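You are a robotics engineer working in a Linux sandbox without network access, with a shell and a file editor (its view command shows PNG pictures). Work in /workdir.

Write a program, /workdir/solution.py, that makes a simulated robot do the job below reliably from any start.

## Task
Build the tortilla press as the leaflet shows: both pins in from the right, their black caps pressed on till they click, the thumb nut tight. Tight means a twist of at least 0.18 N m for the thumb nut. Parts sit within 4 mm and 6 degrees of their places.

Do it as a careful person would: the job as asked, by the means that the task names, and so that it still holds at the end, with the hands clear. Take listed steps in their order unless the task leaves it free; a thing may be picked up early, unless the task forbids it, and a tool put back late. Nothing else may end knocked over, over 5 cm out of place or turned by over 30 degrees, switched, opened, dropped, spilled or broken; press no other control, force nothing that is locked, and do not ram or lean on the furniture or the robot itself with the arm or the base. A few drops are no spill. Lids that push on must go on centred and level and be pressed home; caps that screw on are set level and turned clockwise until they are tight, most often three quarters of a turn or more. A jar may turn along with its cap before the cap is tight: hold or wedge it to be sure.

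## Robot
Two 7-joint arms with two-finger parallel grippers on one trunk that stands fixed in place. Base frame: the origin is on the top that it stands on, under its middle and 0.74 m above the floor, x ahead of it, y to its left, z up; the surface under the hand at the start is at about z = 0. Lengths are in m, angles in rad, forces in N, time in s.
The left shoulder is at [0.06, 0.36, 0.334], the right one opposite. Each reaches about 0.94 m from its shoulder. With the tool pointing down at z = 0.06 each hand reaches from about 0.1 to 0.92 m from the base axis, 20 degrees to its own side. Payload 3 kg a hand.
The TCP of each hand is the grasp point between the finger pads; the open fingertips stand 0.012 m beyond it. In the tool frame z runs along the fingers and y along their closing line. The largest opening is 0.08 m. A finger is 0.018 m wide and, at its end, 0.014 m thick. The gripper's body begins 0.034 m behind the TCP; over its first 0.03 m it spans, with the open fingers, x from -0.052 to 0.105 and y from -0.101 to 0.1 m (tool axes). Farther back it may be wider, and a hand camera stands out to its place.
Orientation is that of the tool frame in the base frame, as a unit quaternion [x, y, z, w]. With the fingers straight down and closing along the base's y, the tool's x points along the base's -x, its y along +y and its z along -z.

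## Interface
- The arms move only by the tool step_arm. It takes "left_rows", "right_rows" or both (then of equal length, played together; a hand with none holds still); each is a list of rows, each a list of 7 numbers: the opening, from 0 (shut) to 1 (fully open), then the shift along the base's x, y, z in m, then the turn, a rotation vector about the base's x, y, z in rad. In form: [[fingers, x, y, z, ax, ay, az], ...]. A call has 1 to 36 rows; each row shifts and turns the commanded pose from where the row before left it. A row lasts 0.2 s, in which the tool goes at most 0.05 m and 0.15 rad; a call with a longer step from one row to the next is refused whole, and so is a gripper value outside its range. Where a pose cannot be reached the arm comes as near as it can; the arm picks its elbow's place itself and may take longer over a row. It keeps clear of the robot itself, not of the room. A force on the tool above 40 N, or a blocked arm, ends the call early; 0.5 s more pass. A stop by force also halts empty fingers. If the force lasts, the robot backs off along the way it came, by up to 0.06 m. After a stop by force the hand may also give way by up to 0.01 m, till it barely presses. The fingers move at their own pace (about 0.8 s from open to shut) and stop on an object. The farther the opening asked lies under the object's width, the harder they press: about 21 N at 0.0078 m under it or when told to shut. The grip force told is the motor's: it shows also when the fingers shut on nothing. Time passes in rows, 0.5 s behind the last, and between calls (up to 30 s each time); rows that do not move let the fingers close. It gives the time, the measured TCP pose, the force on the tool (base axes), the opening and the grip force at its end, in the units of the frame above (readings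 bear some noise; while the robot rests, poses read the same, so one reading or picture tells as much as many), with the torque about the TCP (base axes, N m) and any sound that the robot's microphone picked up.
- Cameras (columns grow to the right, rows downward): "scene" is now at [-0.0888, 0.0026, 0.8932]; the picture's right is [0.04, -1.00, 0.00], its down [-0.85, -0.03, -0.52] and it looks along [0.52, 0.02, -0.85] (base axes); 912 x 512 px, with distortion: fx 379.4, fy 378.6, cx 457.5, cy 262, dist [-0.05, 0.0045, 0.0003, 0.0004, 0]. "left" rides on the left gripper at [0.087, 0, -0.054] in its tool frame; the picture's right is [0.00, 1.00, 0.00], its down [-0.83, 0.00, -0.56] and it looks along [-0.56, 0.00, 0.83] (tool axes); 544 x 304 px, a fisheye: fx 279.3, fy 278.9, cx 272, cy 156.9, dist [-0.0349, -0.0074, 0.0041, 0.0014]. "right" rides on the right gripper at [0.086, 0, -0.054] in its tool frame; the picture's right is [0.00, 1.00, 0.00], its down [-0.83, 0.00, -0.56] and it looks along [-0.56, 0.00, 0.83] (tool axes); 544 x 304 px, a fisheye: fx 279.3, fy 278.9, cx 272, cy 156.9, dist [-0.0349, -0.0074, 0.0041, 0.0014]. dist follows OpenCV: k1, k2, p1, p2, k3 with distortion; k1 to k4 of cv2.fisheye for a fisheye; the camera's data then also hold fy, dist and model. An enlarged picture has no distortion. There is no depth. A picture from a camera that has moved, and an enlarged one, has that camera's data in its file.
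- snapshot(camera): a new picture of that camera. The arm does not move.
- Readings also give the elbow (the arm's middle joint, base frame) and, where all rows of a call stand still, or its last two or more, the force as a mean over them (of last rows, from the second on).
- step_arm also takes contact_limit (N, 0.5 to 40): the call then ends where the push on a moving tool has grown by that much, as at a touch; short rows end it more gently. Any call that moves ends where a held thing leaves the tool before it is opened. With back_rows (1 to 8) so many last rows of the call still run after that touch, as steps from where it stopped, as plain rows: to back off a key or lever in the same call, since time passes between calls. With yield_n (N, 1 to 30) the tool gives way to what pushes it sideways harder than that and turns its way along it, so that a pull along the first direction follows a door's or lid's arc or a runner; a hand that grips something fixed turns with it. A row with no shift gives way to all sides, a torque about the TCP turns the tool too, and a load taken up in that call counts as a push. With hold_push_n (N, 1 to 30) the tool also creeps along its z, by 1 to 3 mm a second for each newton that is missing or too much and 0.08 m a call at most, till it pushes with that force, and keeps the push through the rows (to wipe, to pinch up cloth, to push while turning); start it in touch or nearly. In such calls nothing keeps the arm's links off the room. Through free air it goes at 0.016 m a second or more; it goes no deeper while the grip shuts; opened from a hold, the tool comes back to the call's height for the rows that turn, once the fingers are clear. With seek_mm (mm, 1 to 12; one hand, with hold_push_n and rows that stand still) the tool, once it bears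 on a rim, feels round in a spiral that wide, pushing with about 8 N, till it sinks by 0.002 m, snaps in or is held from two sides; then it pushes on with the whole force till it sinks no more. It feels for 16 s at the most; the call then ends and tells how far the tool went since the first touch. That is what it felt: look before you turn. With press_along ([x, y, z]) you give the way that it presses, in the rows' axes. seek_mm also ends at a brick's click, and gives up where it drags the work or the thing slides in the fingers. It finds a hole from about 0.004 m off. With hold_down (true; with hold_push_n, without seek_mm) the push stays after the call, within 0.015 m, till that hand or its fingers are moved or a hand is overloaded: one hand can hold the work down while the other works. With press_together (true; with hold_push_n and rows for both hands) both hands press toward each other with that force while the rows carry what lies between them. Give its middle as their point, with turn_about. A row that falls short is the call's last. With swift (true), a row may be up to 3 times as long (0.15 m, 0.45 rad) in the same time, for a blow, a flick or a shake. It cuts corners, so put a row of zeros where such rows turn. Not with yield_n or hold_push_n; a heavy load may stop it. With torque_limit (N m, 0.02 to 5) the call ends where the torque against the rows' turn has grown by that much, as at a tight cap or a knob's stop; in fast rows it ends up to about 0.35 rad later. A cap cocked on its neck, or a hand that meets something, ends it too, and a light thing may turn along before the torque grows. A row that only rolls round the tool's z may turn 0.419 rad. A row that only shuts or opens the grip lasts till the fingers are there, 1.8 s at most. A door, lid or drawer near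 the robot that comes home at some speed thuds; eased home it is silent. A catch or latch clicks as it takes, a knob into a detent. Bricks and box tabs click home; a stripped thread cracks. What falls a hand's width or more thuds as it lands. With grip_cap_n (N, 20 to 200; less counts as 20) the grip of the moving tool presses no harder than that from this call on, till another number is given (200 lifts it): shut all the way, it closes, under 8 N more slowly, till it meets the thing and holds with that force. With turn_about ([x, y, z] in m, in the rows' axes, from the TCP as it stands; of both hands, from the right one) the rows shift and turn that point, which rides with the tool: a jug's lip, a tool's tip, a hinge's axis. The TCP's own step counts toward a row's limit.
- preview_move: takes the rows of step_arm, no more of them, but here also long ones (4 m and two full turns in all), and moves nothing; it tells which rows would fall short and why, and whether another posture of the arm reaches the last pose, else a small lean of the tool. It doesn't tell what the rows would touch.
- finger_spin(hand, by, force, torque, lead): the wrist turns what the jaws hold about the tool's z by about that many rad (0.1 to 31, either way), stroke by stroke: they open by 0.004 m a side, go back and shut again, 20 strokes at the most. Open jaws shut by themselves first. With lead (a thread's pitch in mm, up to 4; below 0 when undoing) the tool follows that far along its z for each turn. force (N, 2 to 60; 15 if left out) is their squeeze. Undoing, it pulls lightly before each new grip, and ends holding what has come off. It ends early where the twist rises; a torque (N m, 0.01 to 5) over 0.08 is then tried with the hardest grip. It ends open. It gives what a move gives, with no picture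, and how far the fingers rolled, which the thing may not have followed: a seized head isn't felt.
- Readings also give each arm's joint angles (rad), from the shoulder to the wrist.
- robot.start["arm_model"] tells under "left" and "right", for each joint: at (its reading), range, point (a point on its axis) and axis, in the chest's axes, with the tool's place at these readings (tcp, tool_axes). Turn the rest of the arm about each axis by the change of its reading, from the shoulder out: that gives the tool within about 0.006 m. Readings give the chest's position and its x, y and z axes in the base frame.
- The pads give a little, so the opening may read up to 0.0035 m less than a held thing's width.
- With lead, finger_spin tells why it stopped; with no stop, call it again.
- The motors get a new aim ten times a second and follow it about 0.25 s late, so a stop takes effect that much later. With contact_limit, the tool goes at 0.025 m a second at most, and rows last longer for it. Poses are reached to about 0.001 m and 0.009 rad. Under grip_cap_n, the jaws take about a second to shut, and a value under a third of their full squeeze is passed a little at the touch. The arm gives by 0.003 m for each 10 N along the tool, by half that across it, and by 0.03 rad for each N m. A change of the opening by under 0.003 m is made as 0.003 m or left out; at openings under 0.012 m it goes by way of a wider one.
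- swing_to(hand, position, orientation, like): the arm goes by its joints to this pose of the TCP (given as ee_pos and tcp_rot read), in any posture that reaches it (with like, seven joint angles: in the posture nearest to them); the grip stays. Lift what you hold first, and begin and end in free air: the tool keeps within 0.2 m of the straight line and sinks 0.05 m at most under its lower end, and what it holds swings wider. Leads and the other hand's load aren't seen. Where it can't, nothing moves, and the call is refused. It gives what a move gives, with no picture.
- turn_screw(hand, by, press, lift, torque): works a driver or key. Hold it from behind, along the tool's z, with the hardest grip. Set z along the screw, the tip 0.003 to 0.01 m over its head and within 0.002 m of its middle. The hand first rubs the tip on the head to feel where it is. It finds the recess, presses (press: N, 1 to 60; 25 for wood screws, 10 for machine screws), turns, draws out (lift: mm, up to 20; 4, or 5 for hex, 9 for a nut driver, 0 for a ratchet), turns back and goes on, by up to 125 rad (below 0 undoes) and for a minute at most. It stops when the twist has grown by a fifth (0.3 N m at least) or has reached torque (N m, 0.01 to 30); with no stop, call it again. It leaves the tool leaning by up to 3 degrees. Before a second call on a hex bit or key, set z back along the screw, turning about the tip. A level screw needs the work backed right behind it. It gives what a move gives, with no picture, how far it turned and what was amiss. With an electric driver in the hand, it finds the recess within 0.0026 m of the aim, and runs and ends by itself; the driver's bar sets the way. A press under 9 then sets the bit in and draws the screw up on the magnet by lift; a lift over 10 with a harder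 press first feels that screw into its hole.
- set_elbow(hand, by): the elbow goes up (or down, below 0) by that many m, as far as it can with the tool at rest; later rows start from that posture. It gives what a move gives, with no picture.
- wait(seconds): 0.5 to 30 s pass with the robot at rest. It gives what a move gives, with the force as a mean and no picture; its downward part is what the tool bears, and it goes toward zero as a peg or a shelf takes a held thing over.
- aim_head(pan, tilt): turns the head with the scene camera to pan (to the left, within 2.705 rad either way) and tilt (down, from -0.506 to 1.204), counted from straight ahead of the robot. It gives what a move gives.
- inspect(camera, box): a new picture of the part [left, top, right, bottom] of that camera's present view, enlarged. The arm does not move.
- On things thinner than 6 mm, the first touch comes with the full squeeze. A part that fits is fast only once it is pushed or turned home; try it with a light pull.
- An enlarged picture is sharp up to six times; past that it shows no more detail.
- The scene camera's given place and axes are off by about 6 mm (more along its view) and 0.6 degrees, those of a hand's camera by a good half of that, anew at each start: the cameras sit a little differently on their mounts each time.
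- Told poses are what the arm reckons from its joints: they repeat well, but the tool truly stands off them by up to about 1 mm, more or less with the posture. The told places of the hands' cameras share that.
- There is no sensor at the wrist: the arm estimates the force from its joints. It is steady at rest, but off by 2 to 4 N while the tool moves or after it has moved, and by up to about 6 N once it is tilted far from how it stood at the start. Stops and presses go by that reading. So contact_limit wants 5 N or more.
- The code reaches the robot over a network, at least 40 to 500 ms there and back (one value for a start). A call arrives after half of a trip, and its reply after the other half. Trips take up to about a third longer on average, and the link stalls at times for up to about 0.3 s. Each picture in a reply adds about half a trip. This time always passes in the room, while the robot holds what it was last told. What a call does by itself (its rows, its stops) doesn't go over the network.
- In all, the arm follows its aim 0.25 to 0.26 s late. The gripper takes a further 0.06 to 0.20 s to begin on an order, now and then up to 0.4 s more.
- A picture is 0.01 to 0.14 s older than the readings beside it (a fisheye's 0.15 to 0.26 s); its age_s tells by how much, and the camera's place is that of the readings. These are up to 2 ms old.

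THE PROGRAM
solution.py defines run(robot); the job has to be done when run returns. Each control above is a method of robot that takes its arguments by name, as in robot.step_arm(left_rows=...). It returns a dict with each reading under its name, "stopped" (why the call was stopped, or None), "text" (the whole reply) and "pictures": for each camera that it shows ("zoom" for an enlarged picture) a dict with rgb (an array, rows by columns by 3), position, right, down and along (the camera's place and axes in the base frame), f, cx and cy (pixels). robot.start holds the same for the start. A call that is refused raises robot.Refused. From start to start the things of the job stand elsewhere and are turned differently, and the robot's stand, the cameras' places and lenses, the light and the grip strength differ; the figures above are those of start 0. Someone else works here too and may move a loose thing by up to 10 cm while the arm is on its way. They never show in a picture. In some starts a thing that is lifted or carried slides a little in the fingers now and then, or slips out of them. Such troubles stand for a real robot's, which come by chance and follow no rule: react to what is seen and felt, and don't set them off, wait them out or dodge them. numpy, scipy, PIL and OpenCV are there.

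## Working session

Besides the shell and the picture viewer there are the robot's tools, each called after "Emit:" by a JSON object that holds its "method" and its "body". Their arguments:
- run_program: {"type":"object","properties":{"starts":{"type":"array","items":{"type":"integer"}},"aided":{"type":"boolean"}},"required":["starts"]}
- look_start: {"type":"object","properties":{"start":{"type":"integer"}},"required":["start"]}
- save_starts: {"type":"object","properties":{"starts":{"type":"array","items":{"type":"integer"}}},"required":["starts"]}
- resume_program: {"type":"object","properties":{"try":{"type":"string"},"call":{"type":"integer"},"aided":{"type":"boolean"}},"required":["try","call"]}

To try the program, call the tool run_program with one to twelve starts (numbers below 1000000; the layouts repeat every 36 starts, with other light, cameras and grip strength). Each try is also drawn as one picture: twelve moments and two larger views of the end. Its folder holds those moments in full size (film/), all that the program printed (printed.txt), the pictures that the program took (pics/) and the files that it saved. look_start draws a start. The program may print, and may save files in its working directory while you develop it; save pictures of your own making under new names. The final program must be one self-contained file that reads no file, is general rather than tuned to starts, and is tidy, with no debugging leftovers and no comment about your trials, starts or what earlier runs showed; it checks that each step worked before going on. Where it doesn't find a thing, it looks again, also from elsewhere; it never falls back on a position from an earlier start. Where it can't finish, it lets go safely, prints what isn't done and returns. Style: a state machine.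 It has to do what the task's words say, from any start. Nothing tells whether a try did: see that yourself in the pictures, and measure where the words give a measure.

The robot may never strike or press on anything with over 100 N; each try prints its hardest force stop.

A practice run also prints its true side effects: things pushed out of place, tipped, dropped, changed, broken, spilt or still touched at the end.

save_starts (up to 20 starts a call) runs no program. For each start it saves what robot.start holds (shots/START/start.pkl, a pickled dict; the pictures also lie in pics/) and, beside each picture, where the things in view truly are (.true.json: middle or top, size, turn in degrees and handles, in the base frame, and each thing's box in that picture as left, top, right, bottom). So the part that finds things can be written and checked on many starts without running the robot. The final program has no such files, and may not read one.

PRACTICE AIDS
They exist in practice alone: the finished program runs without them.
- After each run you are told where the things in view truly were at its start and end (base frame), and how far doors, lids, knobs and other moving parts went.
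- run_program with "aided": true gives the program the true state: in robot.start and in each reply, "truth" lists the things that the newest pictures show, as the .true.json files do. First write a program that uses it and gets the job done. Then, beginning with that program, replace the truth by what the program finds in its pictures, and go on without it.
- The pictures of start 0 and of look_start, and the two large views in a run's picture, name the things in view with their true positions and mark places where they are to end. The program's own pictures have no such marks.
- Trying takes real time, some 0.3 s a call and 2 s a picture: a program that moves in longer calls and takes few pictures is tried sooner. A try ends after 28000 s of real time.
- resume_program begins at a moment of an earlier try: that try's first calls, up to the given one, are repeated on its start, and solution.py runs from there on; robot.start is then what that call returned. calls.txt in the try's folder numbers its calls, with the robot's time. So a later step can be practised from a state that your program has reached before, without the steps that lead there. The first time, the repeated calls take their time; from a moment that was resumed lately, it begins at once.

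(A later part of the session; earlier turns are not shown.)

Emit:
{"method": "run_program", "body": {"starts": [39,41,43,45,46,47,48,57]}}

```text
start 39: the program ran to its end; ended at 1399 s after 770 calls; force stops 0; side effects: none; picture: runs/039_start39/film.png
truly, at the start (base frame, m): short post middle [0.636, -0.338, 0.019], turned 108.0 degrees; tall post middle [0.569, -0.2, 0.058], turned 89.0 degrees; short post middle [0.568, -0.26, 0.031], turned 89.0 degrees; tall post middle [0.571, -0.14, 0.058], turned 89.0 degrees; press plate middle [0.427, -0.26, 0.027], turned -37.0 degrees; dowel middle [0.428, 0.156, 0.024], turned 33.0 degrees; dowel middle [0.335, 0.241, 0.024], turned -144.0 degrees; pressure block middle [0.435, 0.254, 0.013], turned 90.0 degrees; press lever middle [0.5, 0.29, 0.038], turned 180.0 degrees; red grip middle [0.306, 0.333, 0.013], turned -93.0 degrees; long pin middle [0.62, 0.288, 0.022], turned 79.0 degrees; short pin middle [0.565, 0.256, 0.022], turned 87.0 degrees; thumb nut middle [0.321, 0.378, 0.011], turned -179.0 degrees; pin cap middle [0.639, -0.234, 0.015], turned 94.0 degrees; pin cap middle [0.63, -0.082, 0.009], turned -175.0 degrees; pin board middle [0.49, 0.284, 0.012], turned 90.0 degrees
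truly, at the end (base frame, m): short post middle [0.582, -0.044, 0.037], turned -90.0 degrees; tall post middle [0.382, 0.001, 0.064], turned 90.0 degrees; short post middle [0.582, 0.092, 0.037], turned 90.0 degrees; tall post middle [0.382, 0.048, 0.064], turned 90.0 degrees; press plate middle [0.504, 0.023, 0.053], turned 90.0 degrees; dowel middle [0.488, 0.061, 0.076], turned 3.0 degrees; dowel middle [0.488, -0.015, 0.076], turned 176.0 degrees; pressure block middle [0.489, 0.023, 0.081], turned 90.0 degrees; press lever middle [0.486, 0.025, 0.12], turned 90.0 degrees; red grip middle [0.588, 0.025, 0.125], turned 131.0 degrees; long pin middle [0.582, 0.023, 0.042], turned 86.0 degrees; short pin middle [0.382, 0.025, 0.099], turned 152.0 degrees; thumb nut middle [0.589, 0.025, 0.146], turned -118.0 degrees; pin cap middle [0.382, -0.019, 0.099], turned -180.0 degrees; pin cap middle [0.582, -0.068, 0.042], turned 0.0 degrees; pin board middle [0.49, 0.284, 0.012], turned 90.0 degrees
Trouble: the cap of the short pin is not where it was
Trouble: swing_to was refused: it found no way there; nothing moved
twists [ 0.01 -0.09 -0.05 -0.01 -0.01 -0.01  0.   -0.02  0.01  0.07  0.14  0.27  0.02  0.    0.09  0.12  0.17  0.14  0.16  0.17  0.03 -0.01  0.08  0.08  0.13  0.23  0.02  0.19  0.04  0.01  0.07  0.06  0.11
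  0.12  0.07  0.03  0.06  0.01  0.12  0.17]
built 15

start 41: the program ran to its end; ended at 2067 s after 1267 calls; force stops 0; side effects: none; picture: runs/039_start41/film.png
truly, at the start (base frame, m): short post middle [0.622, -0.363, 0.019], turned 83.0 degrees; tall post middle [0.573, -0.238, 0.058], turned 87.0 degrees; short post middle [0.662, -0.145, 0.029], turned 85.0 degrees; tall post middle [0.576, -0.178, 0.058], turned 87.0 degrees; press plate middle [0.43, -0.26, 0.027], turned 87.0 degrees; dowel middle [0.285, 0.265, 0.018], turned -30.0 degrees; dowel middle [0.367, 0.155, 0.024], turned -17.0 degrees; pressure block middle [0.446, 0.203, 0.013], turned 77.0 degrees; press lever middle [0.5, 0.29, 0.038], turned 180.0 degrees; red grip middle [0.337, 0.369, 0.021], turned -9.0 degrees; long pin middle [0.62, 0.288, 0.022], turned 68.0 degrees; short pin middle [0.565, 0.256, 0.022], turned 85.0 degrees; thumb nut middle [0.286, 0.449, 0.006], turned -42.0 degrees; pin cap middle [0.67, -0.355, 0.009], turned 90.0 degrees; pin cap middle [0.627, -0.199, 0.015], turned -100.0 degrees; post board middle [0.491, -0.263, 0.013], turned 87.0 degrees
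truly, at the end (base frame, m): short post middle [0.582, -0.044, 0.037], turned -90.0 degrees; tall post middle [0.382, 0.001, 0.064], turned 90.0 degrees; short post middle [0.582, 0.092, 0.037], turned 90.0 degrees; tall post middle [0.382, 0.047, 0.064], turned 90.0 degrees; press plate middle [0.504, 0.023, 0.053], turned 90.0 degrees; dowel middle [0.488, -0.015, 0.076], turned 92.0 degrees; dowel middle [0.488, 0.061, 0.076], turned -1.0 degrees; pressure block middle [0.488, 0.023, 0.081], turned 90.0 degrees; press lever middle [0.487, 0.023, 0.12], turned 90.0 degrees; red grip middle [0.589, 0.023, 0.125], turned 167.0 degrees; long pin middle [0.583, 0.023, 0.042], turned 90.0 degrees; short pin middle [0.383, 0.026, 0.099], turned 7.0 degrees; thumb nut middle [0.589, 0.024, 0.146], turned 4.0 degrees; pin cap middle [0.583, -0.068, 0.042], turned 0.0 degrees; pin cap middle [0.383, -0.019, 0.099], turned 180.0 degrees; pin board middle [0.49, 0.284, 0.012], turned 90.0 degrees
Trouble: the right short post is not where it was
Trouble: the left arm was stopped on its way: stopped (left hand): the held thing left the tool; the commanded pose is now the measured one
twists [ 0.    0.    0.   -0.01  0.01  0.    0.01 -0.01 -0.01  0.01  0.    0.    0.01 -0.01 -0.1  -0.01  0.    0.   -0.01  0.    0.    0.    0.    0.01  0.01  0.   -0.01  0.01  0.   -0.01 -0.01  0.    0.
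  0.    0.    0.   -0.01  0.01  0.    0.    0.    0.01  0.    0.01  0.01  0.    0.01  0.    0.    0.    0.    0.01 -0.01  0.    0.06  0.    0.01 -0.01  0.01 -0.01]
Trouble: the thumb nut does not get tight
twists [-0.01  0.   -0.01 -0.01  0.   -0.01  0.01 -0.01  0.    0.    0.   -0.01  0.    0.    0.01  0.01  0.    0.    0.   -0.01  0.    0.01 -0.02 -0.01 -0.01  0.    0.    0.    0.    0.01  0.03  0.    0.
  0.    0.11  0.    0.   -0.01 -0.01  0.    0.01 -0.01  0.01  0.    0.    0.04  0.    0.01  0.   -0.01 -0.01  0.    0.    0.    0.   -0.01  0.   -0.01  0.    0.  ]
Trouble: the thumb nut does not get tight
twists [ 0.    0.    0.01  0.01  0.    0.01  0.01  0.01  0.    0.   -0.01 -0.01  0.    0.   -0.01  0.   -0.01  0.01 -0.01  0.    0.    0.   -0.02  0.01  0.    0.    0.   -0.01  0.   -0.01  0.01  0.01  0.01
  0.   -0.01  0.   -0.01 -0.01 -0.01  0.   -0.01  0.01  0.01  0.    0.   -0.01 -0.02  0.09  0.    0.    0.01  0.    0.01  0.01  0.01 -0.01  0.   -0.02  0.   -0.09]
Trouble: the thumb nut does not get tight
built 14

start 43: the program ran to its end; ended at 1181 s after 627 calls; force stops 0; side effects: none; picture: runs/039_start43/film.png
truly, at the start (base frame, m): short post middle [0.615, -0.291, 0.029], turned -166.0 degrees; tall post middle [0.565, -0.188, 0.058], turned 95.0 degrees; short post middle [0.625, -0.16, 0.029], turned 90.0 degrees; tall post middle [0.56, -0.128, 0.058], turned 95.0 degrees; press plate middle [0.357, -0.288, 0.027], turned 97.0 degrees; dowel middle [0.201, 0.277, 0.018], turned 152.0 degrees; dowel middle [0.442, 0.183, 0.024], turned 144.0 degrees; pressure block middle [0.437, 0.289, 0.013], turned 94.0 degrees; press lever middle [0.5, 0.29, 0.038], turned 180.0 degrees; red grip middle [0.342, 0.316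, 0.021], turned 125.0 degrees; long pin middle [0.62, 0.288, 0.022], turned 70.0 degrees; short pin middle [0.565, 0.256, 0.022], turned 85.0 degrees; thumb nut middle [0.277, 0.377, 0.006], turned -77.0 degrees; pin cap middle [0.612, -0.367, 0.009], turned 2.0 degrees; pin cap middle [0.644, -0.217, 0.015], turned -87.0 degrees; post board middle [0.488, -0.225, 0.013], turned 95.0 degrees
truly, at the end (base frame, m): short post middle [0.581, -0.048, 0.037], turned -91.0 degrees; tall post middle [0.381, 0.001, 0.064], turned 89.0 degrees; short post middle [0.583, 0.088, 0.037], turned 89.0 degrees; tall post middle [0.382, 0.048, 0.064], turned 89.0 degrees; press plate middle [0.504, 0.022, 0.053], turned 89.0 degrees; dowel middle [0.487, -0.016, 0.076], turned 25.0 degrees; dowel middle [0.488, 0.06, 0.076], turned 133.0 degrees; pressure block middle [0.488, 0.022, 0.081], turned 89.0 degrees; press lever middle [0.485, 0.023, 0.12], turned 89.0 degrees; red grip middle [0.588, 0.021, 0.125], turned -2.0 degrees; long pin middle [0.581, 0.02, 0.042], turned 86.0 degrees; short pin middle [0.382, 0.025, 0.099], turned 3.0 degrees; thumb nut middle [0.588, 0.021, 0.146], turned 78.0 degrees; pin cap middle [0.58, -0.07, 0.042], turned 0.0 degrees; pin cap middle [0.381, -0.02, 0.099], turned -1.0 degrees; pin board middle [0.49, 0.284, 0.012], turned 90.0 degrees
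twists [ 0.    0.01  0.02 -0.01  0.   -0.03 -0.01 -0.02 -0.01 -0.01  0.01  0.13  0.39  0.37  0.28]
built 15

start 45: the program ran to its end; ended at 1117 s after 660 calls; force stops 0; side effects: none; picture: runs/039_start45/film.png
truly, at the start (base frame, m): short post middle [0.631, -0.126, 0.029], turned -88.0 degrees; tall post middle [0.562, -0.206, 0.058], turned 92.0 degrees; short post middle [0.497, -0.115, 0.029], turned 50.0 degrees; tall post middle [0.559, -0.146, 0.058], turned 92.0 degrees; press plate middle [0.412, -0.278, 0.027], turned -89.0 degrees; dowel middle [0.425, 0.138, 0.018], turned 170.0 degrees; dowel middle [0.399, 0.131, 0.018], turned 103.0 degrees; pressure block middle [0.223, 0.326, 0.007], turned 27.0 degrees; press lever middle [0.5, 0.29, 0.038], turned 180.0 degrees; red grip middle [0.375, 0.276, 0.021], turned -133.0 degrees; long pin middle [0.62, 0.288, 0.022], turned 81.0 degrees; short pin middle [0.565, 0.256, 0.022], turned 87.0 degrees; thumb nut middle [0.354, 0.383, 0.012], turned 169.0 degrees; pin cap middle [0.619, -0.361, 0.015], turned 144.0 degrees; pin cap middle [0.611, -0.293, 0.015], turned 92.0 degrees; press base middle [0.48, 0.024, 0.016], turned 90.0 degrees
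truly, at the end (base frame, m): short post middle [0.582, 0.092, 0.037], turned -90.0 degrees; tall post middle [0.382, 0.001, 0.064], turned 90.0 degrees; short post middle [0.582, -0.044, 0.037], turned 90.0 degrees; tall post middle [0.382, 0.048, 0.064], turned 90.0 degrees; press plate middle [0.504, 0.023, 0.053], turned 90.0 degrees; dowel middle [0.488, 0.062, 0.076], turned 161.0 degrees; dowel middle [0.488, -0.014, 0.076], turned 122.0 degrees; pressure block middle [0.489, 0.024, 0.081], turned 90.0 degrees; press lever middle [0.486, 0.024, 0.12], turned 89.0 degrees; red grip middle [0.589, 0.023, 0.125], turned -175.0 degrees; long pin middle [0.582, 0.023, 0.042], turned 85.0 degrees; short pin middle [0.382, 0.025, 0.099], turned 4.0 degrees; thumb nut middle [0.589, 0.023, 0.146], turned -105.0 degrees; pin cap middle [0.582, -0.068, 0.042], turned 0.0 degrees; pin cap middle [0.382, -0.02, 0.099], turned 0.0 degrees; pin board middle [0.49, 0.284, 0.012], turned 90.0 degrees
Trouble: the pressure block is not where it was
twists [ 0.   -0.03 -0.01 -0.03 -0.05 -0.02 -0.03  0.03 -0.05 -0.01  0.11  0.15  0.28  0.28  0.09  0.09  0.1   0.09  0.22]
built 15

start 46: the program ran to its end; ended at 1223 s after 693 calls; force stops 0; side effects: none; picture: runs/039_start46/film.png
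truly, at the start (base frame, m): short post middle [0.654, -0.357, 0.029], turned -97.0 degrees; tall post middle [0.573, -0.218, 0.058], turned 90.0 degrees; short post middle [0.631, -0.12, 0.029], turned 97.0 degrees; tall post middle [0.574, -0.158, 0.058], turned 90.0 degrees; press plate middle [0.352, -0.318, 0.027], turned -92.0 degrees; dowel middle [0.415, 0.178, 0.024], turned -27.0 degrees; dowel middle [0.318, 0.227, 0.007], turned 128.0 degrees; pressure block middle [0.446, 0.245, 0.013], turned 93.0 degrees; press lever middle [0.509, 0.284, 0.038], turned -177.0 degrees; red grip middle [0.226, 0.336, 0.015], turned 89.0 degrees; long pin middle [0.629, 0.288, 0.022], turned 83.0 degrees; short pin middle [0.575, 0.254, 0.022], turned 90.0 degrees; thumb nut middle [0.378, 0.398, 0.012], turned -95.0 degrees; pin cap middle [0.613, -0.319, 0.015], turned 100.0 degrees; pin cap middle [0.655, -0.221, 0.015], turned 130.0 degrees; pin board middle [0.499, 0.278, 0.012], turned 93.0 degrees
truly, at the end (base frame, m): short post middle [0.582, -0.045, 0.037], turned -90.0 degrees; tall post middle [0.382, 0.001, 0.064], turned 90.0 degrees; short post middle [0.582, 0.091, 0.037], turned 90.0 degrees; tall post middle [0.382, 0.048, 0.064], turned 90.0 degrees; press plate middle [0.503, 0.022, 0.053], turned 90.0 degrees; dowel middle [0.488, 0.061, 0.076], turned -34.0 degrees; dowel middle [0.488, -0.016, 0.076], turned -57.0 degrees; pressure block middle [0.489, 0.023, 0.081], turned 90.0 degrees; press lever middle [0.485, 0.024, 0.12], turned 90.0 degrees; red grip middle [0.588, 0.024, 0.125], turned 52.0 degrees; long pin middle [0.581, 0.023, 0.042], turned 88.0 degrees; short pin middle [0.382, 0.024, 0.099], turned 4.0 degrees; thumb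 nut middle [0.588, 0.024, 0.146], turned 112.0 degrees; pin cap middle [0.581, -0.067, 0.042], turned 0.0 degrees; pin cap middle [0.382, -0.02, 0.099], turned 0.0 degrees; pin board middle [0.499, 0.278, 0.012], turned 93.0 degrees
Trouble: no free way for the left arm
twists [ 0.   -0.03  0.01 -0.01 -0.03 -0.01  0.02 -0.02 -0.01 -0.01 -0.01 -0.03  0.    0.01  0.   -0.03 -0.03 -0.03  0.17  0.1   0.33  0.3   0.39]
built 15

start 47: the program ran to its end; ended at 1121 s after 681 calls; force stops 0; side effects: none; picture: runs/039_start47/film.png
truly, at the start (base frame, m): short post middle [0.645, -0.33, 0.029], turned 137.0 degrees; tall post middle [0.57, -0.196, 0.058], turned 90.0 degrees; short post middle [0.516, -0.11, 0.029], turned -111.0 degrees; tall post middle [0.57, -0.136, 0.058], turned 90.0 degrees; press plate middle [0.375, -0.318, 0.027], turned 18.0 degrees; dowel middle [0.396, 0.127, 0.012], turned 145.0 degrees; dowel middle [0.345, 0.171, 0.024], turned 124.0 degrees; pressure block middle [0.435, 0.254, 0.013], turned 90.0 degrees; press lever middle [0.5, 0.29, 0.038], turned -180.0 degrees; red grip middle [0.301, 0.365, 0.015], turned 120.0 degrees; long pin middle [0.62, 0.288, 0.022], turned 67.0 degrees; short pin middle [0.565, 0.256, 0.022], turned 84.0 degrees; thumb nut middle [0.427, 0.449, 0.006], turned 52.0 degrees; pin cap middle [0.667, -0.251, 0.009], turned -131.0 degrees; pin cap middle [0.623, -0.126, 0.015], turned 69.0 degrees; pin board middle [0.49, 0.284, 0.012], turned 90.0 degrees
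truly, at the end (base frame, m): short post middle [0.582, -0.044, 0.037], turned 90.0 degrees; tall post middle [0.382, 0.001, 0.064], turned 90.0 degrees; short post middle [0.582, 0.092, 0.037], turned -91.0 degrees; tall post middle [0.382, 0.048, 0.064], turned 90.0 degrees; press plate middle [0.504, 0.024, 0.053], turned 89.0 degrees; dowel middle [0.487, -0.014, 0.076], turned -38.0 degrees; dowel middle [0.488, 0.062, 0.076], turned 111.0 degrees; pressure block middle [0.488, 0.023, 0.081], turned 90.0 degrees; press lever middle [0.485, 0.025, 0.12], turned 90.0 degrees; red grip middle [0.588, 0.025, 0.125], turned 97.0 degrees; long pin middle [0.582, 0.023, 0.042], turned 86.0 degrees; short pin middle [0.382, 0.025, 0.099], turned 4.0 degrees; thumb nut middle [0.588, 0.024, 0.146], turned -79.0 degrees; pin cap middle [0.382, -0.02, 0.099], turned 0.0 degrees; pin cap middle [0.581, -0.067, 0.042], turned 180.0 degrees; pin board middle [0.489, 0.284, 0.012], turned 90.0 degrees
twists [ 0.   -0.03 -0.02 -0.02 -0.02 -0.02 -0.01 -0.02 -0.03 -0.01  0.07  0.16  0.11  0.25  0.01 -0.04  0.11  0.17  0.14  0.05  0.25  0.23]
built 15

start 48: the program ran to its end; ended at 1196 s after 706 calls; force stops 0; side effects: none; picture: runs/039_start48/film.png
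truly, at the start (base frame, m): short post middle [0.619, -0.089, 0.013], turned -154.0 degrees; tall post middle [0.56, -0.246, 0.058], turned 91.0 degrees; short post middle [0.561, -0.306, 0.031], turned 91.0 degrees; tall post middle [0.559, -0.186, 0.058], turned 91.0 degrees; press plate middle [0.407, -0.239, 0.027], turned 5.0 degrees; dowel middle [0.318, 0.213, 0.018], turned 36.0 degrees; dowel middle [0.22, 0.262, 0.018], turned 141.0 degrees; pressure block middle [0.434, 0.282, 0.013], turned 113.0 degrees; press lever middle [0.514, 0.153, 0.038], turned -98.0 degrees; red grip middle [0.327, 0.357, 0.021], turned 66.0 degrees; long pin middle [0.62, 0.288, 0.022], turned 78.0 degrees; short pin middle [0.565, 0.256, 0.022], turned 88.0 degrees; thumb nut middle [0.347, 0.41, 0.012], turned 122.0 degrees; pin cap middle [0.626, -0.273, 0.015], turned 6.0 degrees; pin cap middle [0.643, -0.18, 0.015], turned 148.0 degrees; press base middle [0.48, 0.024, 0.016], turned 90.0 degrees
truly, at the end (base frame, m): short post middle [0.582, 0.092, 0.037], turned -90.0 degrees; tall post middle [0.382, 0.001, 0.064], turned 90.0 degrees; short post middle [0.582, -0.044, 0.037], turned 90.0 degrees; tall post middle [0.382, 0.048, 0.064], turned 90.0 degrees; press plate middle [0.503, 0.023, 0.053], turned 90.0 degrees; dowel middle [0.487, 0.062, 0.076], turned -11.0 degrees; dowel middle [0.487, -0.014, 0.076], turned 11.0 degrees; pressure block middle [0.487, 0.024, 0.081], turned 90.0 degrees; press lever middle [0.486, 0.025, 0.12], turned 90.0 degrees; red grip middle [0.589, 0.025, 0.125], turned 52.0 degrees; long pin middle [0.581, 0.024, 0.042], turned 74.0 degrees; short pin middle [0.382, 0.025, 0.099], turned 4.0 degrees; thumb nut middle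 [0.588, 0.024, 0.146], turned -11.0 degrees; pin cap middle [0.581, -0.066, 0.042], turned -180.0 degrees; pin cap middle [0.382, -0.02, 0.099], turned 180.0 degrees; pin board middle [0.49, 0.284, 0.012], turned 90.0 degrees
Trouble: the left hand fell short: stopped in row 4 (left hand): the held thing left the tool; the commanded pose is now the measured one
Trouble: the left arm was stopped on its way: stopped (left hand): the held thing left the tool; the commanded pose is now the measured one
Trouble: the left hand fell short: stopped in row 5 (left hand): the held thing left the tool; the commanded pose is now the measured one
twists [ 0.    0.02 -0.01 -0.04 -0.04 -0.02 -0.03 -0.04  0.    0.01  0.06  0.18  0.38  0.29  0.29]
built 15

start 57: the program ran to its end; ended at 1104 s after 661 calls; force stops 0; side effects: none; picture: runs/039_start57/film.png
truly, at the start (base frame, m): short post middle [0.631, -0.127, 0.029], turned -9.0 degrees; tall post middle [0.569, -0.183, 0.058], turned 91.0 degrees; short post middle [0.577, -0.365, 0.023], turned -3.0 degrees; tall post middle [0.568, -0.123, 0.058], turned 91.0 degrees; press plate middle [0.393, -0.358, 0.026], turned 100.0 degrees; dowel middle [0.37, 0.189, 0.025], turned 90.0 degrees; dowel middle [0.442, 0.169, 0.024], turned -155.0 degrees; pressure block middle [0.331, 0.27, 0.013], turned -93.0 degrees; press lever middle [0.5, 0.29, 0.038], turned -180.0 degrees; red grip middle [0.394, 0.146, 0.021], turned 143.0 degrees; long pin middle [0.62, 0.288, 0.022], turned 85.0 degrees; short pin middle [0.565, 0.256, 0.022], turned 89.0 degrees; thumb nut middle [0.322, 0.388, 0.011], turned 0.0 degrees; pin cap middle [0.654, -0.291, 0.015], turned -135.0 degrees; pin cap middle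 [0.616, -0.178, 0.015], turned -21.0 degrees; post board middle [0.49, -0.215, 0.013], turned 91.0 degrees
truly, at the end (base frame, m): short post middle [0.582, 0.092, 0.037], turned 90.0 degrees; tall post middle [0.382, 0.001, 0.064], turned 90.0 degrees; short post middle [0.582, -0.044, 0.037], turned 90.0 degrees; tall post middle [0.382, 0.048, 0.064], turned 90.0 degrees; press plate middle [0.504, 0.024, 0.053], turned 90.0 degrees; dowel middle [0.488, -0.014, 0.076], turned 87.0 degrees; dowel middle [0.488, 0.062, 0.076], turned -108.0 degrees; pressure block middle [0.488, 0.024, 0.081], turned -90.0 degrees; press lever middle [0.486, 0.025, 0.12], turned 89.0 degrees; red grip middle [0.588, 0.023, 0.125], turned 88.0 degrees; long pin middle [0.583, 0.023, 0.042], turned 82.0 degrees; short pin middle [0.382, 0.025, 0.099], turned 8.0 degrees; thumb nut middle [0.588, 0.023, 0.146], turned 79.0 degrees; pin cap middle [0.583, -0.067, 0.042], turned 0.0 degrees; pin cap middle [0.382, -0.02, 0.099], turned 180.0 degrees; pin board middle [0.49, 0.284, 0.012], turned 90.0 degrees
twists [ 0.    0.    0.01 -0.02  0.    0.01 -0.01 -0.01 -0.02  0.02  0.01  0.11  0.34  0.26  0.29]
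built 15
```

```bash
cd /workdir; ls; wc -l src/*.py
```

```text
build.py
cfg.py
dev
exp
lg.sh
mont.py
ov.py
pics
runs
shots
solution.py
src
src_035
start0
tr.py
v
   328 src/10_geometry.py
   237 src/20_parts.py
   191 src/30_fit.py
    74 src/35_world.py
   408 src/40_find.py
   111 src/50_arm.py
   380 src/60_motion.py
   365 src/70_grasps.py
   175 src/80_survey.py
   131 src/85_sight.py
   550 src/90_job.py
  2950 total
```

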